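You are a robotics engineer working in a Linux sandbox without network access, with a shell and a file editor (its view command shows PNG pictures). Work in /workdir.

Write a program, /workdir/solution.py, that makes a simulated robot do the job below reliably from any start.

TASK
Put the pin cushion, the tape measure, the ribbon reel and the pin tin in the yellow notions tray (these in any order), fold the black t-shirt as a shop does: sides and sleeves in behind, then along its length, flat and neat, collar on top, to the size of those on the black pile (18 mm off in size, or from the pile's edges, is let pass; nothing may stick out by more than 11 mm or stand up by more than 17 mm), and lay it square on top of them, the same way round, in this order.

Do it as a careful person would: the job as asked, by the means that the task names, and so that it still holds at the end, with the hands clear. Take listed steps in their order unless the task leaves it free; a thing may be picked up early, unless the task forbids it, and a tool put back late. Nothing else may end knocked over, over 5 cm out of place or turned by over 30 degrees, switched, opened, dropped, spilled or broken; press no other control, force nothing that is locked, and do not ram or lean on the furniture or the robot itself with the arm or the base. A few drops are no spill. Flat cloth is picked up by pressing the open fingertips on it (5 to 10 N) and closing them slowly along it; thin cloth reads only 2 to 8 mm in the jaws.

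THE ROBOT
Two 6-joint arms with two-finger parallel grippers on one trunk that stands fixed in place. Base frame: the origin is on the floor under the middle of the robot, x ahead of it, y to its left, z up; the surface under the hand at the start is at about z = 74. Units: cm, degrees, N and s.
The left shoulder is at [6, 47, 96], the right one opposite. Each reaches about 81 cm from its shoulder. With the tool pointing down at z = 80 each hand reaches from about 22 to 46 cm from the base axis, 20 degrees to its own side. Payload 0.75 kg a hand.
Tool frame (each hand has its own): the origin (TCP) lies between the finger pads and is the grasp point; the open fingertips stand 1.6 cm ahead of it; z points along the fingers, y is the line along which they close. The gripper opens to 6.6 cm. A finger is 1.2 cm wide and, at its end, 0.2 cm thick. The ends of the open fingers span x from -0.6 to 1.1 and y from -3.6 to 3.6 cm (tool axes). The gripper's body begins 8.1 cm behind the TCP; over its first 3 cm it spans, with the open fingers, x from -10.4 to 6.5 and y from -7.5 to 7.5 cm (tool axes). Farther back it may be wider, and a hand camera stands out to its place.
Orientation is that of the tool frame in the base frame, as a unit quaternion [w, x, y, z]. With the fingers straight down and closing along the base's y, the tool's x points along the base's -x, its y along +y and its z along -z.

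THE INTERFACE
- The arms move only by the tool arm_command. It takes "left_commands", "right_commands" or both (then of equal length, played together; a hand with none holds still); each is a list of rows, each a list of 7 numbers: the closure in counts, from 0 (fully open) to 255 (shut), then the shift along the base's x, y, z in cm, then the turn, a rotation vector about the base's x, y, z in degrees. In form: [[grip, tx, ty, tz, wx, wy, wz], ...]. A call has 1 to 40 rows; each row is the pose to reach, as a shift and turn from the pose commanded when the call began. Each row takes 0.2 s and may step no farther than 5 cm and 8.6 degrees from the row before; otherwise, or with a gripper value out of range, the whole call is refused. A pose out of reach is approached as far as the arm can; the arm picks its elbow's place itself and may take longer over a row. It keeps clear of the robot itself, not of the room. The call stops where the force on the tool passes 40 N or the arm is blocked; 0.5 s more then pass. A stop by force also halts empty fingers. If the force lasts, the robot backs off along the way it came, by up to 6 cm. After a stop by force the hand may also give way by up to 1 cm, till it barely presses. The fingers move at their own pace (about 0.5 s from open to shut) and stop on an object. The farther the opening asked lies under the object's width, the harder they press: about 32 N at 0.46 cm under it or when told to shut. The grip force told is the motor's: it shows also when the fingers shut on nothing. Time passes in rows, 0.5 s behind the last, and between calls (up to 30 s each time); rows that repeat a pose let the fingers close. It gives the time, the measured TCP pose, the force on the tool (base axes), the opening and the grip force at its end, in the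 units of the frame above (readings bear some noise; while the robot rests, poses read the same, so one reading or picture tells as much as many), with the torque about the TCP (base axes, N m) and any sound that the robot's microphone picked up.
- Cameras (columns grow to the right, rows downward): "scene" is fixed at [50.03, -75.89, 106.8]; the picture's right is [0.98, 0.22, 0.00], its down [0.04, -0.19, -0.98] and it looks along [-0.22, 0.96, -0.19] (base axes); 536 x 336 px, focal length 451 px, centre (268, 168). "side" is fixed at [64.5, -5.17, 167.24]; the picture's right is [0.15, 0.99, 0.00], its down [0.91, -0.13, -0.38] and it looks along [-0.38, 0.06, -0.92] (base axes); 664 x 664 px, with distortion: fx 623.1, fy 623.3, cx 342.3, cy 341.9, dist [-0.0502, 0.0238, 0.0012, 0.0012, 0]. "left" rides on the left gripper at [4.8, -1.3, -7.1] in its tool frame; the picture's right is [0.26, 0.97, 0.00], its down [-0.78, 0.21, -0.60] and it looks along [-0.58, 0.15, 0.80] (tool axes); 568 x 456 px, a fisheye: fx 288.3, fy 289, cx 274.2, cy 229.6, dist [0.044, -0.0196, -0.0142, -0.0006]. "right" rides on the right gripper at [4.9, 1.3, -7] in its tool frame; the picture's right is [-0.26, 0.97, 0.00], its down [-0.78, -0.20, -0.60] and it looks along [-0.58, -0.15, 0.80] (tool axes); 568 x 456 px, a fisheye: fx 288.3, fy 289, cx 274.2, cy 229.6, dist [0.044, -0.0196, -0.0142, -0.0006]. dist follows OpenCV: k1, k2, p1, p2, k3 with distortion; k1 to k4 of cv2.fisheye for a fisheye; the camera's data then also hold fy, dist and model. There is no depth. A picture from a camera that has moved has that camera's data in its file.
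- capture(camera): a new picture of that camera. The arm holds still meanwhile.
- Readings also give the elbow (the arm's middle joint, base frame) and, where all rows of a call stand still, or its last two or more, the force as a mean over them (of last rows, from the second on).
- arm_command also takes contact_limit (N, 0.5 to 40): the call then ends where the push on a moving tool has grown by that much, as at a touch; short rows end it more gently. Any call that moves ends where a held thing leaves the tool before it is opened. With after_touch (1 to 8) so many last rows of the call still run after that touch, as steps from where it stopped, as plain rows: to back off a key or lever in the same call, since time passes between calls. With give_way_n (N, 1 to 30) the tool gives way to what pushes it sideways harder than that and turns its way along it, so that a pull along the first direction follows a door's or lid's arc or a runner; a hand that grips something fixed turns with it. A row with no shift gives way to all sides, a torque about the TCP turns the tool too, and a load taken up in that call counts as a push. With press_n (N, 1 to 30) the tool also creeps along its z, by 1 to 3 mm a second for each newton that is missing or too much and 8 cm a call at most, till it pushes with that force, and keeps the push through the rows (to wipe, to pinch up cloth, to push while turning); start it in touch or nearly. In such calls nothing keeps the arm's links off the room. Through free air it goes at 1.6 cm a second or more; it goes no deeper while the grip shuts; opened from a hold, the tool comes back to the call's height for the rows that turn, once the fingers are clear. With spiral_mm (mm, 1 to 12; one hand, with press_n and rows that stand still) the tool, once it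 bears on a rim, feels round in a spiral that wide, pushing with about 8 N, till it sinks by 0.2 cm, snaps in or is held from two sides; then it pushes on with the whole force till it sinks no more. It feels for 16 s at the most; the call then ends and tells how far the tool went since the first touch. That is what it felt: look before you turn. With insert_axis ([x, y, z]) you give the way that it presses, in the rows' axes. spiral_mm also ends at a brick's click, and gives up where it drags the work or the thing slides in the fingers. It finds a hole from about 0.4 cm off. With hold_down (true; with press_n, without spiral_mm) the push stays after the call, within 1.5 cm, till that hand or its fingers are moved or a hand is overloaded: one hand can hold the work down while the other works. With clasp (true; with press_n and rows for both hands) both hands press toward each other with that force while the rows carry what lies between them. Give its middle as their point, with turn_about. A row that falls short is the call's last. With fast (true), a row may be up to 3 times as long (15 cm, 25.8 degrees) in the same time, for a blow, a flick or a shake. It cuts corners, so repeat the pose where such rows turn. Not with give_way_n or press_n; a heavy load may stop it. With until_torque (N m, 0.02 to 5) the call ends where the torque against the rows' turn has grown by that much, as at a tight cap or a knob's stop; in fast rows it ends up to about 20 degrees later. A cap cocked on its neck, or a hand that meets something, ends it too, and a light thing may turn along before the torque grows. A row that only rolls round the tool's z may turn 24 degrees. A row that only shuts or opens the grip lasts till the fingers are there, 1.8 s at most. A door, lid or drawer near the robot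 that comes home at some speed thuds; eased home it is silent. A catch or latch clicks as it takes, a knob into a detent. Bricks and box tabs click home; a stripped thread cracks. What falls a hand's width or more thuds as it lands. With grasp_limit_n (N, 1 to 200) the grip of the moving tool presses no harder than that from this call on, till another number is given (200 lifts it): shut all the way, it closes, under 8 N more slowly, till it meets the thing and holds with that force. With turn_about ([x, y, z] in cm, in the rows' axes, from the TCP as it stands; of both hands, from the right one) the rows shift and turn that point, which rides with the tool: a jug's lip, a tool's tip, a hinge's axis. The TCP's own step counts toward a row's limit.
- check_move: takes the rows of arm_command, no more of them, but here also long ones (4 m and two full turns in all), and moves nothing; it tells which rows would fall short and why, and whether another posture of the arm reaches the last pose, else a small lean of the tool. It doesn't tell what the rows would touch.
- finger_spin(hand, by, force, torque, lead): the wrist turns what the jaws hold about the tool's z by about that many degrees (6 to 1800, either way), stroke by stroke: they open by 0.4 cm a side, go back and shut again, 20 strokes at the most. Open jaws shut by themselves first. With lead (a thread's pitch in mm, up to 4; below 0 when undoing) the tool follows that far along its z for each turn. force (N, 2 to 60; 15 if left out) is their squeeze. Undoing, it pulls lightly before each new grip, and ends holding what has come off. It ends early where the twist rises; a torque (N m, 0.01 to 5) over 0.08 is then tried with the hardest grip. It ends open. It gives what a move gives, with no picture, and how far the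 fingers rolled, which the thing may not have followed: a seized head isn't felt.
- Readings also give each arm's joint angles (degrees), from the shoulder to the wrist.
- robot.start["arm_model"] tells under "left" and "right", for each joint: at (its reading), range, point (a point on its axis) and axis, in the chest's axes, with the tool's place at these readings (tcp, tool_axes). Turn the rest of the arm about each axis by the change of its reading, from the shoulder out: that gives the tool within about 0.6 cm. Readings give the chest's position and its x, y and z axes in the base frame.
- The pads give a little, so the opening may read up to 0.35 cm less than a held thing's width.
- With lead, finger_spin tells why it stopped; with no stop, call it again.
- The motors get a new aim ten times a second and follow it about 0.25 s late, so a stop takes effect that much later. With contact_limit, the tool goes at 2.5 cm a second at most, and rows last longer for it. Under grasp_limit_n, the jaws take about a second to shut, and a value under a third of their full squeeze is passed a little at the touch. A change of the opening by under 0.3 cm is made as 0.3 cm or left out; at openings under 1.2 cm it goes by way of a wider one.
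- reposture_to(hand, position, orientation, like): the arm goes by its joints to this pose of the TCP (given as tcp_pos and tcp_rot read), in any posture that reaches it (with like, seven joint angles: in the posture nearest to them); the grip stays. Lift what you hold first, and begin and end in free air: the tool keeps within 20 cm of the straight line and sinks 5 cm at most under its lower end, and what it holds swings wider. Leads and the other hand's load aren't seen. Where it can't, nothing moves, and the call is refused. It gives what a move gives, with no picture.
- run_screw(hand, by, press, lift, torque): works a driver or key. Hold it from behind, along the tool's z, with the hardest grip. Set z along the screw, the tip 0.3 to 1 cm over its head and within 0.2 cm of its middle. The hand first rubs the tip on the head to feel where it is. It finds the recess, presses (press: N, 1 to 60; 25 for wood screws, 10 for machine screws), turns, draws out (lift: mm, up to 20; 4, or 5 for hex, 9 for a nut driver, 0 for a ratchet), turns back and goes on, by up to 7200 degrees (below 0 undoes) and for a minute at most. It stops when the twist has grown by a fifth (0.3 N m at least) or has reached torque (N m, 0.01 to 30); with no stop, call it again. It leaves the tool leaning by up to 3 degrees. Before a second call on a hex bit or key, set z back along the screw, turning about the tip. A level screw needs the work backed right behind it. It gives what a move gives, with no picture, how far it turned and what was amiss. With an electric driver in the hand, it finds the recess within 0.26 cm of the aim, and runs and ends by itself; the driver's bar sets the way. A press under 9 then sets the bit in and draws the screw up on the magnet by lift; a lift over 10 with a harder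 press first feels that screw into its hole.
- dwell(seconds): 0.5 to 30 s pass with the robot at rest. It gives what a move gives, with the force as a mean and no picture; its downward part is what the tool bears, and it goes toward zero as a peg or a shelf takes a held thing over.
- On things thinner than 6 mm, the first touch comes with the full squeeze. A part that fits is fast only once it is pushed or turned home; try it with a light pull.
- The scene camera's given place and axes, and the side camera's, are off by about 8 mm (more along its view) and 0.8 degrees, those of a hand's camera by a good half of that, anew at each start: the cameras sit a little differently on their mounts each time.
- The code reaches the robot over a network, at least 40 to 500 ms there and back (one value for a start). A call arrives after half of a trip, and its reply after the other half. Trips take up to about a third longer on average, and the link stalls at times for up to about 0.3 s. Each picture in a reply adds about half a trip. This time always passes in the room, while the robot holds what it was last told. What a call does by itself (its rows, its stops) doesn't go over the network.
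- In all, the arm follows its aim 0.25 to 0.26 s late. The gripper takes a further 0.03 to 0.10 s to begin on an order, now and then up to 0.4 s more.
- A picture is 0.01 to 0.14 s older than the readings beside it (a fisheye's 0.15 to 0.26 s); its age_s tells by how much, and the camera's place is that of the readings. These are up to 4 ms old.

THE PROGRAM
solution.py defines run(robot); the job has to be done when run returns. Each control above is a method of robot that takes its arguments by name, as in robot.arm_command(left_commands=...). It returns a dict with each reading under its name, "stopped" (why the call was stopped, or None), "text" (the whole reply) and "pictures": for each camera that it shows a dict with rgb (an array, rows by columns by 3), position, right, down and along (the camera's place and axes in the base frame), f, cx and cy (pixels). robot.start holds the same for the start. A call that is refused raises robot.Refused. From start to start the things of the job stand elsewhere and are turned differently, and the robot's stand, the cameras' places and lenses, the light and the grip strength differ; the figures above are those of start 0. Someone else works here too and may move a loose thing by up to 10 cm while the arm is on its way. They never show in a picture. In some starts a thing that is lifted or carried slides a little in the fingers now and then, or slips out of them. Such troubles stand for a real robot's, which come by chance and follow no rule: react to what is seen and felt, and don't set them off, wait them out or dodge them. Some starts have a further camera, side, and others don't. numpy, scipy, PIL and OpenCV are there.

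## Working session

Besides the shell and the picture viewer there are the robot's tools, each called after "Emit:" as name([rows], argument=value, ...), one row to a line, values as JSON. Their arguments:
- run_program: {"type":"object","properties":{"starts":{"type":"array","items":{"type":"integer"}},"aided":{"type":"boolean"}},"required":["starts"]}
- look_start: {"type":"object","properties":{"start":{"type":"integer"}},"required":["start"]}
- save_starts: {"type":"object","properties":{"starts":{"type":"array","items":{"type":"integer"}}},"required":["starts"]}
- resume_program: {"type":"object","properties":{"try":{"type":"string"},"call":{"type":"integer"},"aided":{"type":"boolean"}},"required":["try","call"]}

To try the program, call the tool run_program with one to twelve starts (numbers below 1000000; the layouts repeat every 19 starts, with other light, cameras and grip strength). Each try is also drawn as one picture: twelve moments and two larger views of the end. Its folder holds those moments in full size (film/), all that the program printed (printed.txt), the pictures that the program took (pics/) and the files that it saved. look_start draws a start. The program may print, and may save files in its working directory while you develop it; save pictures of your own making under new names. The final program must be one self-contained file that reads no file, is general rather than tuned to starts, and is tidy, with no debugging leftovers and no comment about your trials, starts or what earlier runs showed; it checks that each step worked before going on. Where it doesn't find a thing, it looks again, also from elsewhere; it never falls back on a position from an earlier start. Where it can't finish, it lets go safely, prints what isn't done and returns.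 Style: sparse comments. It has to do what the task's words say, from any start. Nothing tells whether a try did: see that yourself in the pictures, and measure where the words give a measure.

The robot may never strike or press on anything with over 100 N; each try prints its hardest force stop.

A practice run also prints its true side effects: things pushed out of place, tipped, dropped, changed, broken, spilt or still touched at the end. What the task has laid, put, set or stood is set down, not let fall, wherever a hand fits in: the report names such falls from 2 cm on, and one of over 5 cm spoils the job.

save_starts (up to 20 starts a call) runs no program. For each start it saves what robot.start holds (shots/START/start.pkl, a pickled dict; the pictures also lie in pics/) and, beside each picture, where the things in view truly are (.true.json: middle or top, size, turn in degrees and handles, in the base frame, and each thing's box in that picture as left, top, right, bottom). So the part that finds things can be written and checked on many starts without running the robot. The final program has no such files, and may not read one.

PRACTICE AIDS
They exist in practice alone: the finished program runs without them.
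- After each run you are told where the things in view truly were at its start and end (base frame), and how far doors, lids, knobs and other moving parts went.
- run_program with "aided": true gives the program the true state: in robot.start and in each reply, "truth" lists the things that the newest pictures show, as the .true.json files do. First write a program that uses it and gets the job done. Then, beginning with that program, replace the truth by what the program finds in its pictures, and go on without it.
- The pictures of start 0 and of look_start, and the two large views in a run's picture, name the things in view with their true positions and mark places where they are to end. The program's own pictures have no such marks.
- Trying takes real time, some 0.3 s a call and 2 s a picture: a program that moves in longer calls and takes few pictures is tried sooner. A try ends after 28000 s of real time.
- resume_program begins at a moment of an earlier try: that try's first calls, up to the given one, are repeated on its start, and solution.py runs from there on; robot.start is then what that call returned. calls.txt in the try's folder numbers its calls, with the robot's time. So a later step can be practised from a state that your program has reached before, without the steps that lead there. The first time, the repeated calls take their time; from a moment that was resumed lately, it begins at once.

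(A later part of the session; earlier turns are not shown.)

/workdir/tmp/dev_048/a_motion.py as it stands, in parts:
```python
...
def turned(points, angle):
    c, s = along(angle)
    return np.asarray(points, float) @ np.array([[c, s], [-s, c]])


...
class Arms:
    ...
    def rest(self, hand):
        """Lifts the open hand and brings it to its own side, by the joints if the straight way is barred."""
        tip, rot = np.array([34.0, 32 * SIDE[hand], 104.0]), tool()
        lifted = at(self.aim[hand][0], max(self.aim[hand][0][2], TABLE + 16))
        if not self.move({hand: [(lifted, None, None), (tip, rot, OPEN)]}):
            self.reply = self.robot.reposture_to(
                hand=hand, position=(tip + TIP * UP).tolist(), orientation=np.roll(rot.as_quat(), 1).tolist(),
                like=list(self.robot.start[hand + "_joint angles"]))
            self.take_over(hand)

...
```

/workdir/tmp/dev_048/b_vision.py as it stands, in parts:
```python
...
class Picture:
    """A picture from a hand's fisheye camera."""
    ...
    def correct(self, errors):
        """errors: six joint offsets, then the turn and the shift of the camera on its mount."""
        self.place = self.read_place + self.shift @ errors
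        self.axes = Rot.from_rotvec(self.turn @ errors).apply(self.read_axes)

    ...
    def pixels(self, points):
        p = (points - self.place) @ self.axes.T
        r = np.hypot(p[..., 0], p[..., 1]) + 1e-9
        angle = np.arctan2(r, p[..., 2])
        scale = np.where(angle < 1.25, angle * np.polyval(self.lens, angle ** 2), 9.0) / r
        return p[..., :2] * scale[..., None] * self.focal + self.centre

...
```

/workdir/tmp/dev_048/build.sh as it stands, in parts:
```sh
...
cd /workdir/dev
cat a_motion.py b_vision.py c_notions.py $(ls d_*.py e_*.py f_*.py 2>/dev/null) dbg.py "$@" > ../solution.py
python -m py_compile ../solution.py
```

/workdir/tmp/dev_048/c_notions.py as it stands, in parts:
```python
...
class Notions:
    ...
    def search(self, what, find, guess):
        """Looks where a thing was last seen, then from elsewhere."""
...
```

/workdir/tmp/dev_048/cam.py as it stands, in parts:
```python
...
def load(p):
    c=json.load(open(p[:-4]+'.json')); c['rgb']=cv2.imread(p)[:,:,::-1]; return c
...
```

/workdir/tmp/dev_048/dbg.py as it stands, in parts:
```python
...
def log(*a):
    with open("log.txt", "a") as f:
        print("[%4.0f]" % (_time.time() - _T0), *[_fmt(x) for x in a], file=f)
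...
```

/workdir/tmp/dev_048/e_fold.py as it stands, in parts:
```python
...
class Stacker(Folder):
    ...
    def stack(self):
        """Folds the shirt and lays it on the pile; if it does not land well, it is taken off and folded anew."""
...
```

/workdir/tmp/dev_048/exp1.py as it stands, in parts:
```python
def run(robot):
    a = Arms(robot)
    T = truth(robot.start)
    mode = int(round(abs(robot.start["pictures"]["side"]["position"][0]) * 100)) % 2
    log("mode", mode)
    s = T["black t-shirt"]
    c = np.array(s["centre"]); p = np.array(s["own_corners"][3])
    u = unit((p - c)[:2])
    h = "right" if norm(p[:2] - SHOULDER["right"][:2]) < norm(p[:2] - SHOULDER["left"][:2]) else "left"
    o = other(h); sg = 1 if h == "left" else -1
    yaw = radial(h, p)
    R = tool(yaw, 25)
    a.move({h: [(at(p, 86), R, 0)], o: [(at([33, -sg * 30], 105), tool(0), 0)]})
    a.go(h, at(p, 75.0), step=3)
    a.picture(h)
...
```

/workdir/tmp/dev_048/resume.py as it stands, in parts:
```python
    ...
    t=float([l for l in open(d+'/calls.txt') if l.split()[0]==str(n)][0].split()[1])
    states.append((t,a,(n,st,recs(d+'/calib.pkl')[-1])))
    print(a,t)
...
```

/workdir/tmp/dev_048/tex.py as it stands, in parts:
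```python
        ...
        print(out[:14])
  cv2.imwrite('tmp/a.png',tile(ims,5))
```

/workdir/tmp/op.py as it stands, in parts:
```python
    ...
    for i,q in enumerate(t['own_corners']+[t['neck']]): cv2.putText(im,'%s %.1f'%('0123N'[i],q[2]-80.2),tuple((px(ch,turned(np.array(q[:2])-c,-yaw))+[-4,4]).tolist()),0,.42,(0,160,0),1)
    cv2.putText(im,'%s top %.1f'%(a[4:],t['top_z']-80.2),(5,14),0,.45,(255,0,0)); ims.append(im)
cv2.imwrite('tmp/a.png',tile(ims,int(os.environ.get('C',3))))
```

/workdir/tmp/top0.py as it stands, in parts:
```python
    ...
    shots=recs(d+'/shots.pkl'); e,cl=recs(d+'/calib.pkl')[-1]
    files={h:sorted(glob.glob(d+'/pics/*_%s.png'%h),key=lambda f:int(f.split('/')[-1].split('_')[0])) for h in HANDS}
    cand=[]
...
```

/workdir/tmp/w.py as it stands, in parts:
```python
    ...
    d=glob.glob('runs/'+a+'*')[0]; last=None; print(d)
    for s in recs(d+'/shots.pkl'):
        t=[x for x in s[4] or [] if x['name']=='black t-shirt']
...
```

Emit:
run_program(starts=[2014,2030,2021,2025,2028,2031,2032,2017,2019,2023,2027,2016], aided=true)

```text
start 2014: the program ran to its end; ended at 743 s after 356 calls; force stops 5, the hardest at 47 N; side effects: none; picture: runs/048_start2014/film.png
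truly, at the start (base frame, cm): pin cushion middle [36.3, 24.5, 75.6], turned -104.0 degrees; yellow notions tray top [52.1, 22.6, 74.4], turned 93.0 degrees; tape measure middle [40.9, 1.6, 75.0], turned 3.0 degrees; ribbon reel middle [35.2, 12.5, 75.1], turned 147.0 degrees; pin tin middle [33.7, 4.4, 75.0], turned -103.0 degrees; black t-shirt middle [47.1, -18.7, 77.0], its own corners (two of the hem, then the upper outer ends) [[39.0, -18.8, 74.2], [46.7, -21.8, 74.4], [48.2, -27.3, 74.1], [39.4, -11.6, 74.1]], the middle of its top edge [57.3, -18.5, 74.9], 18% lying open; notions tray middle [52.1, 22.6, 75.5], turned -87.0 degrees
truly, at the end (base frame, cm): pin cushion middle [56.6, 19.3, 76.0], turned -72.0 degrees; yellow notions tray top [52.6, 22.5, 74.4], turned 94.0 degrees; tape measure middle [55.9, 26.5, 75.4], turned 57.0 degrees; ribbon reel middle [50.4, 18.9, 75.5], turned -169.0 degrees; pin tin middle [49.6, 25.5, 75.4], turned -90.0 degrees; black t-shirt middle [44.0, -60.6, 81.3], its own corners (two of the hem, then the upper outer ends) [[53.6, -60.5, 80.9], [51.6, -69.6, 81.3], [48.2, -63.7, 82.1], [43.6, -61.0, 81.5]], the middle of its top edge [55.8, -64.8, 80.4], 28% lying open; notions tray middle [52.6, 22.5, 75.5], turned -86.0 degrees; folded black t-shirt middle [46.1, -60.1, 79.2], turned -111.0 degrees; folded black t-shirt middle [46.2, -60.1, 77.1], turned -112.0 degrees; folded black t-shirt middle [46.2, -60.0, 75.0], turned -111.0 degrees

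start 2030: the program ran to its end; ended at 605 s after 310 calls; force stops 0; side effects: notions tray tipped; pin cushion on the floor; tape measure on the floor; fold tee on the floor; picture: runs/048_start2030/film.png
truly, at the start (base frame, cm): pin cushion middle [50.9, 27.4, 75.6], turned -80.0 degrees; yellow notions tray top [68.5, 17.7, 74.4], turned 123.0 degrees; tape measure middle [45.3, 17.7, 75.0], turned -6.0 degrees; ribbon reel middle [40.3, 31.6, 75.1], turned -85.0 degrees; pin tin middle [47.5, 10.4, 75.0], turned -79.0 degrees; black t-shirt middle [57.8, -22.8, 77.0], its own corners (two of the hem, then the upper outer ends) [[50.5, -19.6, 74.2], [56.3, -25.5, 74.4], [55.3, -31.1, 74.1], [53.7, -13.2, 74.1]], the middle of its top edge [67.3, -26.8, 74.9], 18% lying open; notions tray middle [68.5, 17.7, 75.5], turned -57.0 degrees
truly, at the end (base frame, cm): pin cushion middle [39.1, 69.6, 2.2], turned -86.0 degrees; yellow notions tray top [9.2, 43.9, 2.6], turned 93.0 degrees; ribbon reel middle [42.8, 13.2, 75.1], turned -77.0 degrees; pin tin middle [43.4, -9.8, 75.0], turned 14.0 degrees; black t-shirt middle [31.5, -3.4, 1.9], its own corners (two of the hem, then the upper outer ends) [[20.0, 8.6, 5.3], [22.3, -22.0, 0.8], [40.0, -20.4, 0.3], [40.5, 19.7, 0.6]], the middle of its top edge [37.3, -2.0, 0.2], 37% lying open; folded black t-shirt middle [61.7, -53.7, 79.2], turned -118.0 degrees
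Not done: folding the shirt and laying it on the pile (the shirt is not to be seen)
Not done: putting the tray back (the tray is not to be seen)

start 2021: the program ran to its end; ended at 706 s after 349 calls; force stops 1, the hardest at 40 N; side effects: none; picture: runs/048_start2021/film.png
truly, at the start (base frame, cm): pin cushion middle [45.4, 26.9, 75.6], turned -177.0 degrees; yellow notions tray top [67.0, 14.4, 74.4], turned 71.0 degrees; tape measure middle [49.1, 7.7, 75.0], turned 13.0 degrees; ribbon reel middle [35.7, 12.6, 75.1], turned -58.0 degrees; pin tin middle [41.7, 3.8, 75.0], turned -87.0 degrees; black t-shirt middle [52.3, -29.4, 77.0], its own corners (two of the hem, then the upper outer ends) [[45.8, -24.5, 74.2], [50.2, -31.6, 74.4], [47.9, -36.9, 74.1], [50.5, -19.0, 74.1]], the middle of its top edge [60.5, -35.4, 74.9], 18% lying open
truly, at the end (base frame, cm): pin cushion middle [69.5, 11.1, 76.0], turned -176.0 degrees; yellow notions tray top [67.6, 14.5, 74.4], turned 71.0 degrees; tape measure middle [70.8, 17.6, 75.4], turned 36.0 degrees; ribbon reel middle [63.7, 12.4, 75.5], turned -38.0 degrees; pin tin middle [65.8, 18.7, 75.4], turned -22.0 degrees; black t-shirt middle [55.5, -71.9, 81.3], its own corners (two of the hem, then the upper outer ends) [[67.7, -69.5, 82.3], [67.0, -77.0, 82.3], [55.8, -71.4, 82.2], [56.9, -69.8, 81.8]], the middle of its top edge [66.9, -71.2, 82.4], 28% lying open

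start 2025: the program ran to its end; ended at 826 s after 407 calls; force stops 0; side effects: none; picture: runs/048_start2025/film.png
truly, at the start (base frame, cm): pin cushion middle [49.1, 27.0, 75.6], turned -77.0 degrees; yellow notions tray top [64.6, 17.7, 74.4], turned 106.0 degrees; tape measure middle [35.7, 10.1, 75.0], turned -7.0 degrees; ribbon reel middle [38.5, 23.8, 75.1], turned -91.0 degrees; pin tin middle [46.7, 4.4, 75.0], turned -7.0 degrees; black t-shirt middle [57.9, -27.8, 77.0], its own corners (two of the hem, then the upper outer ends) [[50.3, -25.1, 74.2], [56.6, -30.5, 74.4], [56.0, -36.2, 74.1], [53.1, -18.4, 74.1]], the middle of its top edge [67.6, -31.1, 74.9], 17% lying open
truly, at the end (base frame, cm): pin cushion middle [70.2, 15.7, 76.0], turned -46.0 degrees; yellow notions tray top [65.3, 17.8, 74.5], turned 106.0 degrees; tape measure middle [67.9, 22.5, 75.5], turned 56.0 degrees; ribbon reel middle [63.4, 13.8, 75.6], turned -50.0 degrees; pin tin middle [61.3, 20.4, 75.5], turned 12.0 degrees; black t-shirt middle [43.7, 0.4, 74.9], its own corners (two of the hem, then the upper outer ends) [[56.7, 4.6, 75.3], [35.1, 27.8, 75.2], [61.8, 6.6, 74.7], [31.0, -26.5, 75.9]], the middle of its top edge [54.5, -13.8, 74.5], 57% lying open
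Not done: folding the shirt and laying it on the pile (the shirt could not be folded neatly)

start 2028: the program ran to its end; ended at 293 s after 166 calls; force stops 0; side effects: fold tee on the floor; picture: runs/048_start2028/film.png
truly, at the start (base frame, cm): pin cushion middle [45.4, 21.3, 75.6], turned -101.0 degrees; yellow notions tray top [65.9, 19.9, 74.4], turned 82.0 degrees; tape measure middle [39.8, 12.6, 75.0], turned 60.0 degrees; ribbon reel middle [35.5, 27.9, 75.1], turned -14.0 degrees; pin tin middle [48.3, 2.0, 75.0], turned -127.0 degrees; black t-shirt middle [59.5, -19.9, 77.0], its own corners (two of the hem, then the upper outer ends) [[51.8, -17.7, 74.2], [58.3, -22.8, 74.4], [58.2, -28.5, 74.1], [54.2, -10.9, 74.1]], the middle of its top edge [69.4, -22.6, 74.9], 18% lying open
truly, at the end (base frame, cm): pin cushion middle [70.1, 16.3, 76.0], turned -84.0 degrees; yellow notions tray top [66.8, 19.9, 74.4], turned 83.0 degrees; tape measure middle [70.8, 23.0, 75.4], turned 98.0 degrees; ribbon reel middle [63.8, 16.8, 75.5], turned 2.0 degrees; pin tin middle [63.9, 23.7, 75.4], turned -99.0 degrees; black t-shirt middle [26.2, 3.2, 3.1], its own corners (two of the hem, then the upper outer ends) [[27.4, -13.2, 7.2], [18.6, 15.8, 3.1], [29.1, 26.3, 0.1], [31.1, -18.6, 0.1]], the middle of its top edge [29.3, 6.6, 0.1], 25% lying open
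Not done: folding the shirt and laying it on the pile (the shirt is not to be seen)

start 2031: the program ran to its end; ended at 1115 s after 539 calls; force stops 40, the hardest at 58 N; side effects: none; picture: runs/048_start2031/film.png
truly, at the start (base frame, cm): pin cushion middle [48.5, 24.6, 75.6], turned -64.0 degrees; yellow notions tray top [64.3, 8.7, 74.4], turned 112.0 degrees; tape measure middle [46.1, 3.0, 75.0], turned 1.0 degrees; ribbon reel middle [36.6, 22.2, 75.1], turned -81.0 degrees; pin tin middle [36.0, 15.0, 75.0], turned -96.0 degrees; black t-shirt middle [52.7, -23.0, 77.0], its own corners (two of the hem, then the upper outer ends) [[45.1, -20.4, 74.2], [51.4, -25.8, 74.4], [51.0, -31.5, 74.1], [47.8, -13.7, 74.1]], the middle of its top edge [62.5, -26.1, 74.9], 18% lying open; notions tray middle [64.3, 8.7, 75.5], turned -68.0 degrees
truly, at the end (base frame, cm): pin cushion middle [69.1, 6.9, 76.0], turned -23.0 degrees; yellow notions tray top [64.9, 7.9, 74.4], turned 112.0 degrees; tape measure middle [67.0, 13.2, 75.4], turned 68.0 degrees; ribbon reel middle [63.4, 4.5, 75.5], turned -21.0 degrees; pin tin middle [61.0, 10.6, 75.4], turned -71.0 degrees; black t-shirt middle [38.1, 21.3, 76.7], its own corners (two of the hem, then the upper outer ends) [[48.0, 24.8, 74.4], [42.5, 18.1, 75.0], [41.2, 22.6, 80.5], [34.6, 29.2, 74.1]], the middle of its top edge [40.5, 15.2, 74.5], 17% lying open; folded black t-shirt middle [55.5, -58.3, 79.2], turned -102.0 degrees; folded black t-shirt middle [55.5, -59.0, 77.1], turned -102.0 degrees
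Not done: folding the shirt and laying it on the pile (the shirt could not be folded neatly)
Not done: putting the pile back (the pile could not be slid back to its place)

start 2032: the program ran to its end; ended at 853 s after 365 calls; force stops 3, the hardest at 53 N; side effects: none; picture: runs/048_start2032/film.png
truly, at the start (base frame, cm): pin cushion middle [43.1, 22.7, 75.6], turned -127.0 degrees; yellow notions tray top [58.4, 4.6, 74.4], turned 102.0 degrees; tape measure middle [39.1, 0.7, 75.0], turned 89.0 degrees; ribbon reel middle [30.1, 12.5, 75.1], turned -110.0 degrees; pin tin middle [30.0, 2.0, 75.0], turned -36.0 degrees; black t-shirt middle [53.2, -22.9, 77.0], its own corners (two of the hem, then the upper outer ends) [[45.2, -23.8, 74.2], [53.2, -26.0, 74.4], [55.1, -31.3, 74.1], [44.8, -16.5, 74.1]], the middle of its top edge [63.3, -21.6, 74.9], 18% lying open; notions tray middle [58.4, 4.6, 75.5], turned -78.0 degrees
truly, at the end (base frame, cm): pin cushion middle [63.8, 2.7, 76.0], turned -97.0 degrees; yellow notions tray top [59.4, 4.7, 74.4], turned 100.0 degrees; tape measure middle [62.4, 9.1, 75.4], turned 154.0 degrees; ribbon reel middle [57.3, 1.1, 75.5], turned -53.0 degrees; pin tin middle [55.8, 7.7, 75.4], turned 7.0 degrees; black t-shirt middle [39.5, -65.9, 81.3], its own corners (two of the hem, then the upper outer ends) [[49.9, -64.1, 81.0], [50.7, -71.6, 81.0], [40.4, -65.1, 81.1], [38.3, -68.5, 80.9]], the middle of its top edge [52.4, -67.5, 80.4], 28% lying open; folded black t-shirt middle [40.8, -65.9, 79.2], turned -93.0 degrees; folded black t-shirt middle [41.0, -66.0, 77.1], turned -93.0 degrees

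start 2017: the program ran to its end; ended at 666 s after 327 calls; force stops 0; side effects: none; picture: runs/048_start2017/film.png
truly, at the start (base frame, cm): pin cushion middle [46.9, 21.3, 75.6], turned -169.0 degrees; yellow notions tray top [61.5, 12.9, 74.4], turned 94.0 degrees; tape measure middle [45.1, 9.0, 75.0], turned -31.0 degrees; ribbon reel middle [34.3, 23.9, 75.1], turned 32.0 degrees; pin tin middle [31.6, 6.3, 75.0], turned -83.0 degrees; black t-shirt middle [50.2, -26.9, 77.0], its own corners (two of the hem, then the upper outer ends) [[42.4, -24.8, 74.2], [49.0, -29.8, 74.4], [48.9, -35.5, 74.1], [44.7, -18.0, 74.1]], the middle of its top edge [60.0, -29.4, 74.9], 18% lying open
truly, at the end (base frame, cm): pin cushion middle [67.1, 10.2, 76.0], turned -143.0 degrees; yellow notions tray top [63.0, 12.8, 74.4], turned 94.0 degrees; tape measure middle [66.9, 17.0, 75.4], turned 12.0 degrees; ribbon reel middle [60.6, 9.2, 75.5], turned 63.0 degrees; pin tin middle [60.1, 16.1, 75.4], turned 0.0 degrees; black t-shirt middle [38.6, -68.2, 81.4], its own corners (two of the hem, then the upper outer ends) [[49.3, -67.0, 80.9], [46.0, -75.2, 81.7], [39.0, -67.1, 80.8], [38.7, -70.6, 81.2]], the middle of its top edge [50.7, -72.7, 80.4], 29% lying open

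start 2019: the program ran to its end; ended at 677 s after 324 calls; force stops 0; side effects: none; picture: runs/048_start2019/film.png
truly, at the start (base frame, cm): pin cushion middle [45.0, 22.1, 75.6], turned -80.0 degrees; yellow notions tray top [63.4, 12.6, 74.4], turned 55.0 degrees; tape measure middle [39.1, 6.8, 75.0], turned -4.0 degrees; ribbon reel middle [46.8, 8.5, 75.1], turned -94.0 degrees; pin tin middle [33.8, 14.9, 75.0], turned -98.0 degrees; black t-shirt middle [63.2, -24.0, 77.0], its own corners (two of the hem, then the upper outer ends) [[55.1, -24.2, 74.2], [62.9, -27.1, 74.4], [64.4, -32.6, 74.1], [55.4, -17.0, 74.1]], the middle of its top edge [73.4, -23.6, 74.9], 18% lying open; notions tray middle [63.4, 12.6, 75.5], turned -125.0 degrees
truly, at the end (base frame, cm): pin cushion middle [64.7, 7.4, 76.0], turned -91.0 degrees; yellow notions tray top [63.5, 12.3, 74.4], turned 55.0 degrees; tape measure middle [68.8, 13.2, 75.4], turned 7.0 degrees; ribbon reel middle [59.1, 11.4, 75.5], turned -96.0 degrees; pin tin middle [62.8, 16.9, 75.4], turned -129.0 degrees; black t-shirt middle [60.3, -61.4, 81.3], its own corners (two of the hem, then the upper outer ends) [[71.7, -57.9, 81.0], [67.6, -70.3, 81.5], [65.5, -64.3, 81.6], [61.1, -62.8, 80.7]], the middle of its top edge [72.4, -65.6, 80.4], 30% lying open

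start 2023: the program ran to its end; ended at 1006 s after 502 calls; force stops 0; side effects: none; picture: runs/048_start2023/film.png
truly, at the start (base frame, cm): pin cushion middle [41.3, 40.4, 75.6], turned -104.0 degrees; yellow notions tray top [55.1, 25.2, 74.4], turned 81.0 degrees; tape measure middle [31.7, 29.1, 75.0], turned 3.0 degrees; ribbon reel middle [33.3, 37.9, 75.1], turned -85.0 degrees; pin tin middle [30.8, 16.8, 75.0], turned -103.0 degrees; black t-shirt middle [55.9, -15.3, 77.0], its own corners (two of the hem, then the upper outer ends) [[47.9, -16.1, 74.2], [55.8, -18.4, 74.4], [57.8, -23.7, 74.1], [47.6, -8.9, 74.1]], the middle of its top edge [66.0, -14.1, 74.9], 18% lying open; notions tray middle [55.1, 25.2, 75.5], turned -99.0 degrees
truly, at the end (base frame, cm): pin cushion middle [58.6, 21.7, 76.0], turned -83.0 degrees; yellow notions tray top [55.5, 25.4, 74.4], turned 81.0 degrees; tape measure middle [59.6, 28.5, 75.4], turned 65.0 degrees; ribbon reel middle [52.2, 22.8, 75.5], turned -86.0 degrees; pin tin middle [53.1, 29.7, 75.4], turned -102.0 degrees; black t-shirt middle [56.6, -42.3, 81.3], its own corners (two of the hem, then the upper outer ends) [[68.2, -44.1, 81.9], [65.3, -51.4, 81.7], [58.4, -39.8, 81.2], [55.4, -44.4, 80.7]], the middle of its top edge [66.7, -47.7, 81.8], 28% lying open; folded black t-shirt middle [57.3, -41.8, 79.2], turned -114.0 degrees; folded black t-shirt middle [57.6, -41.4, 77.1], turned -113.0 degrees; notions tray middle [55.5, 25.4, 75.5], turned -99.0 degrees; folded black t-shirt middle [57.6, -41.2, 75.0], turned -112.0 degrees

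start 2027: the program ran to its end; ended at 172 s after 125 calls; force stops 0; side effects: none; picture: runs/048_start2027/film.png
truly, at the start (base frame, cm): pin cushion middle [40.3, 33.8, 75.6], turned -57.0 degrees; yellow notions tray top [58.3, 31.2, 74.4], turned 60.0 degrees; tape measure middle [31.0, 11.4, 75.0], turned 10.0 degrees; ribbon reel middle [38.6, 25.3, 75.1], turned -100.0 degrees; pin tin middle [31.3, 23.6, 75.0], turned -66.0 degrees; black t-shirt middle [58.3, -16.3, 77.0], its own corners (two of the hem, then the upper outer ends) [[51.2, -12.6, 74.2], [56.6, -18.9, 74.4], [55.3, -24.4, 74.1], [54.8, -6.4, 74.1]], the middle of its top edge [67.5, -20.8, 74.9], 18% lying open; notions tray middle [58.3, 31.2, 75.5], turned -120.0 degrees
truly, at the end (base frame, cm): pin cushion middle [55.4, 30.7, 76.0], turned -65.0 degrees; yellow notions tray top [58.8, 31.4, 74.4], turned 61.0 degrees; tape measure middle [63.7, 32.9, 75.4], turned 31.0 degrees; ribbon reel middle [53.8, 27.5, 76.8], turned -39.0 degrees; pin tin middle [58.1, 35.5, 75.4], turned -33.0 degrees; black t-shirt middle [58.3, -16.3, 77.0], its own corners (two of the hem, then the upper outer ends) [[51.2, -12.6, 74.2], [56.6, -18.9, 74.4], [55.3, -24.4, 74.1], [54.8, -6.4, 74.1]], the middle of its top edge [67.5, -20.8, 74.9], 18% lying open; folded black t-shirt middle [47.9, -54.5, 79.2], turned -79.0 degrees; folded black t-shirt middle [48.6, -54.5, 77.1], turned -78.0 degrees; notions tray middle [58.8, 31.4, 75.5], turned -119.0 degrees; folded black t-shirt middle [49.0, -53.8, 75.0], turned -81.0 degrees
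Not done: putting the notions in the tray, and all that follows (the ribbon reel is not to be seen)
Not done: keeping the notions in the tray (the ribbon reel is not to be seen)

start 2016: the program ran to its end; ended at 998 s after 477 calls; force stops 1, the hardest at 40 N; side effects: none; picture: runs/048_start2016/film.png
truly, at the start (base frame, cm): pin cushion middle [42.5, 35.1, 75.6], turned -86.0 degrees; yellow notions tray top [59.3, 21.1, 74.4], turned 58.0 degrees; tape measure middle [42.1, 15.5, 75.0], turned -54.0 degrees; ribbon reel middle [37.0, 26.9, 75.1], turned -101.0 degrees; pin tin middle [30.9, 17.5, 75.0], turned -132.0 degrees; black t-shirt middle [54.2, -8.5, 77.0], its own corners (two of the hem, then the upper outer ends) [[46.5, -6.2, 74.2], [53.0, -11.3, 74.4], [52.7, -17.0, 74.1], [49.0, 0.6, 74.1]], the middle of its top edge [64.0, -11.4, 74.9], 18% lying open; notions tray middle [59.3, 21.1, 75.5], turned -122.0 degrees
truly, at the end (base frame, cm): pin cushion middle [61.6, 16.4, 76.0], turned -79.0 degrees; yellow notions tray top [60.1, 21.2, 74.4], turned 59.0 degrees; tape measure middle [65.2, 22.4, 75.4], turned -47.0 degrees; ribbon reel middle [56.1, 19.9, 75.5], turned -109.0 degrees; pin tin middle [59.8, 25.7, 75.4], turned -125.0 degrees; black t-shirt middle [38.5, -0.8, 74.7], its own corners (two of the hem, then the upper outer ends) [[28.5, 28.6, 74.9], [39.9, 8.7, 74.3], [26.7, -29.4, 74.9], [61.1, 9.8, 74.4]], the middle of its top edge [51.4, -15.4, 74.2], 70% lying open; folded black t-shirt middle [40.7, -56.2, 79.2], turned -85.0 degrees; folded black t-shirt middle [41.4, -55.7, 77.1], turned -86.0 degrees; folded black t-shirt middle [42.5, -55.8, 75.0], turned -86.0 degrees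; notions tray middle [60.1, 21.2, 75.5], turned -121.0 degrees
Not done: folding the shirt and laying it on the pile (the shirt could not be folded neatly)
```

```bash
cd /workdir; for d in runs/048_*; do echo "== $d $(tail -1 $d/log.txt | cut -c1-7) $(tail -1 $d/calls.txt | cut -c1-14)"; grep -hE "^\[ *[0-9]+\] (table|SLIP|FAILED|FLAT|STRIP|BUNDLE|TAKE|ONPILE)" $d/log.txt | cut -c8-110; done
```

```text
== runs/048_start2014 [3917]  356 742.9 s ar
table 18.75 44.0 pile [45.21, -63.02, -18.43] tray [[52.02, 22.74], -86.42]
SLIP the shirt slipped from the fingers
FLAT
STRIP [51.3, 0.55] 1.16 49.64 20.92 {'left': -24.75, 'right': -24.47} [[10.2, 10.6, 11.0, 10.8, 10.8, 1
BUNDLE [51.71, -0.16] 1.9 25.38 21.54 11.69
BUNDLE [43.87, 7.86] -5.14 25.75 21.62 11.43
BUNDLE [64.51, 0.38] 0.05 24.61 21.79 11.51
BUNDLE [64.56, 0.38] 0.44 24.65 21.79 11.38
TAKE -6 [[-7.52, 6.92], [-7.52, -5.98]] [0.61, 0.7]
ONPILE [-0.54, -0.15] 4.53 [22.52, 21.76] 0.82 [-2.36, -1.14]
== runs/048_start2016 [5183]  477 997.6 s ar
table 23.5 45.75 pile [41.32, -55.92, 6.01] tray [[59.26, 20.99], -32.28]
FLAT
STRIP [50.24, 1.94] -6.77 48.5 20.08 {'left': -24.15, 'right': -24.09} [[9.4, 9.9, 10.0, 9.8, 10.0, 9.8
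BUNDLE [51.05, 1.37] -8.73 24.39 20.03 10.26
BUNDLE [42.49, 7.8] 10.94 25.3 20.04 10.26
BUNDLE [66.32, 0.5] 3.39 26.07 19.98 10.19
BUNDLE [66.47, 0.58] 3.43 25.71 19.89 10.17
TAKE -15 [[-7.76, 8.04], [-8.23, -7.43]] [0.59, 0.44]
ONPILE [-0.19, 0.83] -2.51 [22.13, 22.62] 1.5 0
SLIP the shirt does not lie neatly on the pile
FAILED folding the shirt and laying it on the pile Traceback (most recent call last):
== runs/048_start2017 [3161]  327 665.6 s ar
table 24.0 38.5 pile [40.05, -70.66, -10.62] tray [[62.37, 11.8], 3.58]
FLAT
STRIP [51.01, -0.13] 2.88 48.97 20.76 {'left': -24.41, 'right': -24.33} [[10.4, 10.6, 10.8, 10.7, 10.9,
BUNDLE [51.82, -1.16] 1.46 24.9 21.16 11.04
BUNDLE [43.67, 8.45] 12.69 25.07 21.29 10.98
BUNDLE [66.74, 0.19] 2.51 26.35 21.29 10.93
BUNDLE [66.83, 0.17] 2.63 26.2 21.29 10.99
TAKE -12 [[-8.3, 6.58], [-8.3, -6.67]] [0.83, 0.48]
ONPILE [-0.25, 0.37] 1.21 [22.63, 21.93] 0.79 [-2.68, -0.66]
== runs/048_start2019 [3368]  324 677.2 s ar
table 28.75 43.75 pile [64.3, -60.06, -40.24] tray [[63.6, 12.33], -34.88]
FLAT
STRIP [54.79, 0.02] 5.06 48.48 20.95 {'left': -23.81, 'right': -24.07} [[10.4, 10.8, 11.1, 10.9, 10.9, 
BUNDLE [50.3, 1.04] 4.03 25.12 21.71 11.22
BUNDLE [43.14, 8.7] -1.49 25.74 21.97 11.14
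BUNDLE [66.02, 0.47] -0.85 26.39 21.84 11.16
BUNDLE [66.03, 0.49] -0.7 26.38 21.81 11.13
TAKE -6 [[-8.39, 6.96], [-8.39, -6.85]] [0.62, 0.62]
ONPILE [-0.19, 0.08] 1.33 [21.11, 22.25] 0.67 [-2.42, -1.28]
== runs/048_start2021 [3559]  349 706.0 s ar
table 29.5 43.5 pile [57.7, -75.4, 0.0] tray [[68.42, 13.64], -19.65]
FLAT
STRIP [53.59, 0.38] 1.24 48.31 20.7 {'left': -23.78, 'right': -24.13} [[10.7, 10.8, 10.8, 10.6, 10.4, 1
BUNDLE [51.72, 0.06] 2.89 25.02 21.59 11.4
BUNDLE [42.5, 9.8] -14.79 25.0 21.59 11.17
BUNDLE [66.67, 0.63] -1.74 25.8 21.64 11.3
BUNDLE [66.72, 0.62] -1.25 25.79 21.61 11.22
TAKE -9 [[-8.09, 6.46], [-8.09, -7.06]] [0.73, 0.46]
ONPILE [-0.12, 0.0] 1.89 [22.76, 21.32] 1.85 [-2.98, 1.03]
== runs/048_start2023 [5362]  502 1005.8 s a
table 24.25 45.75 pile [58.94, -42.97, -22.62] tray [[56.09, 25.61], -9.46]
FLAT
STRIP [51.24, 0.48] 0.3 49.57 20.14 {'left': -24.7, 'right': -24.79} [[10.6, 10.6, 10.6, 10.3, 10.1, 10
BUNDLE [51.82, 0.64] 3.86 24.89 21.24 11.01
BUNDLE [42.28, 8.37] 36.5 22.52 24.18 13.13
SLIP the shirt is not folded to size
FLAT
STRIP [51.96, 0.25] 1.55 49.61 20.79 {'left': -24.67, 'right': -24.81} [[10.4, 10.8, 10.6, 10.7, 10.5, 
BUNDLE [52.13, -0.24] 6.32 24.62 21.46 11.27
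BUNDLE [43.83, 7.92] -3.0 25.67 21.31 11.16
BUNDLE [66.97, 0.25] -1.83 25.96 21.25 11.13
BUNDLE [67.14, 0.22] -1.08 25.65 21.23 11.01
TAKE -12 [[-8.03, 6.29], [-8.03, -6.33]] [0.79, 0.65]
ONPILE [-0.02, -0.31] 0.28 [23.25, 21.74] 1.43 [-2.01, -0.92]
== runs/048_start2025 [4264]  407 826.3 s ar
table 29.0 43.5 pile [50.92, -66.96, -7.59] tray [[64.25, 17.64], 15.95]
FLAT
STRIP [48.8, 1.8] -4.15 40.93 20.75 {'left': -20.33, 'right': -19.16} [[7.7, 10.5, 10.5, 10.5, 10.5, 10
SLIP the sides are not folded in straight
SLIP a corner of the shirt could not be pinched
SLIP a corner of the shirt could not be pinched
SLIP a corner of the shirt could not be pinched
SLIP a corner of the shirt could not be pinched
SLIP a corner of the shirt could not be pinched
SLIP a corner of the shirt could not be pinched
FAILED folding the shirt and laying it on the pile Traceback (most recent call last):
== runs/048_start2027 [ 275]  125 172.4 s ar
table 23.75 45.75 pile [47.8, -56.87, 11.31] tray [[59.07, 30.96], -30.47]
FAILED putting the notions in the tray, and all that follows Traceback (most recent call last):
FAILED keeping the notions in the tray Traceback (most recent call last):
== runs/048_start2028 [1705]  166 292.8 s ar
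table 28.75 44.25 pile [61.02, -73.97, 21.8] tray [[66.5, 20.11], -7.59]
FAILED folding the shirt and laying it on the pile Traceback (most recent call last):
== runs/048_start2030 [4307]  310 604.5 s ar
table 34.0 45.75 pile [62.74, -55.34, -25.46] tray [[69.42, 17.0], 32.83]
SLIP the shirt's lowest point could not be pinched
SLIP the shirt's lowest point could not be pinched
SLIP the shirt's lowest point could not be pinched
SLIP the shirt's lowest point could not be pinched
FAILED folding the shirt and laying it on the pile Traceback (most recent call last):
FAILED putting the tray back Traceback (most recent call last):
== runs/048_start2031 [4705]  539 1115.3 s a
table 30.0 45.0 pile [62.8, -62.2, 0.0] tray [[66.63, 8.66], -67.25]
SLIP the shirt slipped from the fingers
FLAT
STRIP [55.23, 0.08] 3.3 50.13 19.16 {'left': -24.72, 'right': -24.33} [[9.4, 9.9, 9.9, 9.8, 9.7, 9.7, 9
BUNDLE [52.87, -1.08] 1.22 25.2 20.59 10.42
BUNDLE [44.4, 7.77] -1.05 25.66 20.67 10.56
BUNDLE [67.3, 0.07] 1.55 26.68 20.63 10.52
BUNDLE [67.16, 0.05] 1.6 26.98 20.62 10.46
TAKE -12 [[-8.6, 8.59], [-8.64, -8.26]] [0.32, 0.4]
ONPILE [-0.2, -1.59] 2.75 [22.07, 22.43] 1.22 0
SLIP the shirt does not lie neatly on the pile
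FAILED folding the shirt and laying it on the pile Traceback (most recent call last):
FAILED putting the pile back Traceback (most recent call last):
== runs/048_start2032 [3558]  365 852.5 s ar
table 24.25 40.0 pile [43.65, -68.6, 0.0] tray [[59.53, 4.95], 12.72]
FLAT
STRIP [51.52, 0.32] -1.6 49.28 19.56 {'left': -24.36, 'right': -24.53} [[9.6, 9.8, 10.0, 9.8, 9.7, 9.9,
BUNDLE [52.0, -0.42] -0.11 25.21 19.93 10.21
BUNDLE [44.44, 8.15] -7.2 25.75 20.43 10.48
BUNDLE [67.0, 0.08] 0.14 26.44 20.17 10.32
BUNDLE [67.0, 0.08] 0.06 26.42 20.21 10.31
TAKE -12 [[-8.41, 6.27], [-8.41, -6.03]] [0.66, 0.73]
ONPILE [-0.25, 0.48] -0.55 [23.2, 20.72] 0.79 [-2.06, 0.42]
```

```bash
cd /workdir; cat > tmp/top.py <<'EOF'
"""top.py RUN... : right-hand picture before each ONPILE, rectified in the top slab's frame, with truth; below it the scene view"""
import sys,pickle,glob,json,re,numpy as np
exec("".join(open("dev/"+f).read() for f in ["a_motion.py","b_vision.py"]))
from PIL import Image
def recs(f):
    out=[]
    with open(f,'rb') as fh:
        while True:
            try: out.append(pickle.load(fh))
            except EOFError: return out
def nums(d,cam): return sorted(glob.glob(d+'/pics/*_%s.png'%cam),key=lambda f:int(f.split('/')[-1].split('_')[0]))
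tiles=[]
for d in sum([sorted(glob.glob('runs/'+a+'*')) for a in sys.argv[1:]],[]):
    shots=recs(d+'/shots.pkl'); e,cl=recs(d+'/calib.pkl')[-1]
    L=open(d+'/log.txt').read().split('\n')
    sh=[s for s in shots if s[1]=='right']; F=dict((s[0],(s,f)) for s,f in zip(sh[::-1],nums(d,'right')[::-1]))
    for i,l in enumerate(L):
        if 'ONPILE' not in l: continue
        n=int(re.search(r'#(\d+) pic right',[x for x in L[:i] if 'pic right' in x][-1])[1]); s,f=F[n]
        t=s[4] or []; sl=sorted([x for x in t if 'folded' in x['name']],key=lambda x:x['centre'][2]); sh_=[x for x in t if x['name']=='black t-shirt']
        if not sl or sl[-1]['centre'][2]<78.5:
            for s2 in shots[::-1]:
                sl=[x for x in s2[4] or [] if 'folded' in x['name'] and x['centre'][2]>78.5]
                if sl and s2[0]<n: break
        if sl: yaw=sl[-1]['yaw']+90; c=np.array(sl[-1]['centre'][:2])
        else:
            v=eval(re.search(r'TOP (\[.*?\])',[x for x in L[:i] if ' TOP ' in x][-1])[1]); c,yaw=np.array(v[:2]),v[2]
        p=Picture({**s[2],'rgb':np.array(Image.open(f).convert('RGB'))},s[1],*s[3]); p.correct(e[s[1]]); S=14
        g=np.stack(np.meshgrid(np.arange(16,-16,-1/S),np.arange(15,-15,-1/S),indexing='ij'),-1)
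        uv=p.pixels(np.dstack([c+turned(g,yaw),np.full(g.shape[:2],81.3)])).astype(np.float32)
        im=cv2.remap(p.rgb,uv,None,cv2.INTER_CUBIC).astype(float); m=np.median(im[100:-100,80:-80]); im=np.clip(110*(im/m)**1.2,0,255).astype(np.uint8).copy()
        px=lambda q:(int((15-q[1])*S),int((16-q[0])*S))
        cv2.rectangle(im,px((11.6,10.2)),px((-11.6,-10.2)),(0,255,0),1); cv2.rectangle(im,px((13.4,12)),px((-13.4,-12)),(255,0,0),1)
        loc=lambda q:turned(np.array(q[:2])-c,-yaw); top=0
        if sh_:
            h=sh_[0]; top=h['top_z']
            for q in h['corners']: cv2.circle(im,px(loc(q)),3,(255,255,0),-1)
            for q in h['own_corners']: cv2.circle(im,px(loc(q)),3,(0,255,255),-1)
            cv2.circle(im,px(loc(h['neck'])),3,(255,0,255),-1)
            print(d[9:],s[0],'corners',[loc(q).round(1).tolist() for q in h['corners']],'hem',[loc(q).round(1).tolist() for q in h['own_corners'][:2]],'neck',loc(h['neck']).round(1),'mean',loc(h['centre']).round(1),'top',top)
        cv2.putText(im,'%s top %.1f'%(d[5:],top),(3,14),0,0.5,(0,0,255),1)
        k=int(f.split('/')[-1].split('_')[0]); sc=[x for x in nums(d,'scene') if int(x.split('/')[-1].split('_')[0])>k]
        low=np.zeros((280,im.shape[1],3),np.uint8)
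        if sc:
            j=json.load(open(sc[0][:-4]+'.json')); j=j.get('camera',j); q=np.array([j['right'],j['down'],j['along']])@(np.r_[c,80]-j['position']); u,v=j['f']*q[:2]/q[2]+[j['cx'],j['cy']]; w=17*j['f']/q[2]
            low=np.array(Image.open(sc[0]).convert('RGB').crop((u-w,v-w*2/3,u+w,v+w*2/3)).resize(low.shape[1::-1],Image.BICUBIC)); low=(255*(low/255.)**0.6).astype(np.uint8)
        tiles.append(np.vstack([im,low]))
n=min(int(__import__('os').environ.get('C',4)),len(tiles)); tiles+=[0*tiles[0]]*(-len(tiles)%n)
Image.fromarray(np.vstack([np.hstack(tiles[i:i+n]) for i in range(0,len(tiles),n)])).save('tmp/a.png')
EOF
python tmp/top.py 048
```

```text
start2014 284 corners [[-12.0, 10.1], [-9.9, -12.6], [10.9, -8.5], [8.4, 10.8]] hem [[7.2, 2.6], [8.6, -6.7]] neck [10.7 -0.6] mean [-1.8 -0.9] top 83.2
start2016 324 corners [[-16.0, -3.0], [9.5, -9.3], [11.1, 11.4], [-14.7, 12.6]] hem [[11.1, 3.6], [5.3, -10.6]] neck [ 0.4 12.1] mean [-4.2  3.9] top 84.7
start2017 258 corners [[-11.2, 11.4], [-10.4, -11.0], [9.6, -10.3], [9.8, 11.2]] hem [[9.0, 3.6], [7.6, -5.1]] neck [11.5 -1.6] mean [-1.2  0.1] top 83.4
start2019 239 corners [[-12.7, 11.1], [-11.1, -11.7], [9.1, -11.1], [9.8, 10.6]] hem [[8.2, 5.8], [7.2, -7.2]] neck [10.6 -1.5] mean [-2.  -0.4] top 83.1
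start2021 248 corners [[-11.8, -10.3], [10.4, -9.2], [10.5, 9.6], [-11.0, 12.3]] hem [[10.5, 3.1], [10.1, -3.7]] neck [9.8 1.5] mean [-1.5  0.5] top 84.0
start2023 381 corners [[-11.5, 10.0], [-9.1, -12.1], [10.7, -10.6], [9.9, 10.4]] hem [[10.8, 2.6], [11.2, -5.2]] neck [11.2 -1. ] mean [-0.3 -0.5] top 83.1
start2031 274 corners [[-16.4, 4.4], [-9.5, -15.5], [9.8, -11.3], [9.9, 6.8]] hem [[4.0, 10.5], [8.9, -6.0]] neck [ -1.7 -12.6] mean [-4.8 -3.9] top 84.2
start2032 275 corners [[-11.3, -9.9], [10.0, -10.2], [10.3, 10.3], [-12.0, 11.1]] hem [[8.9, 2.3], [10.0, -5.0]] neck [11.5 -0.9] mean [-1.5  0.2] top 83.2
```

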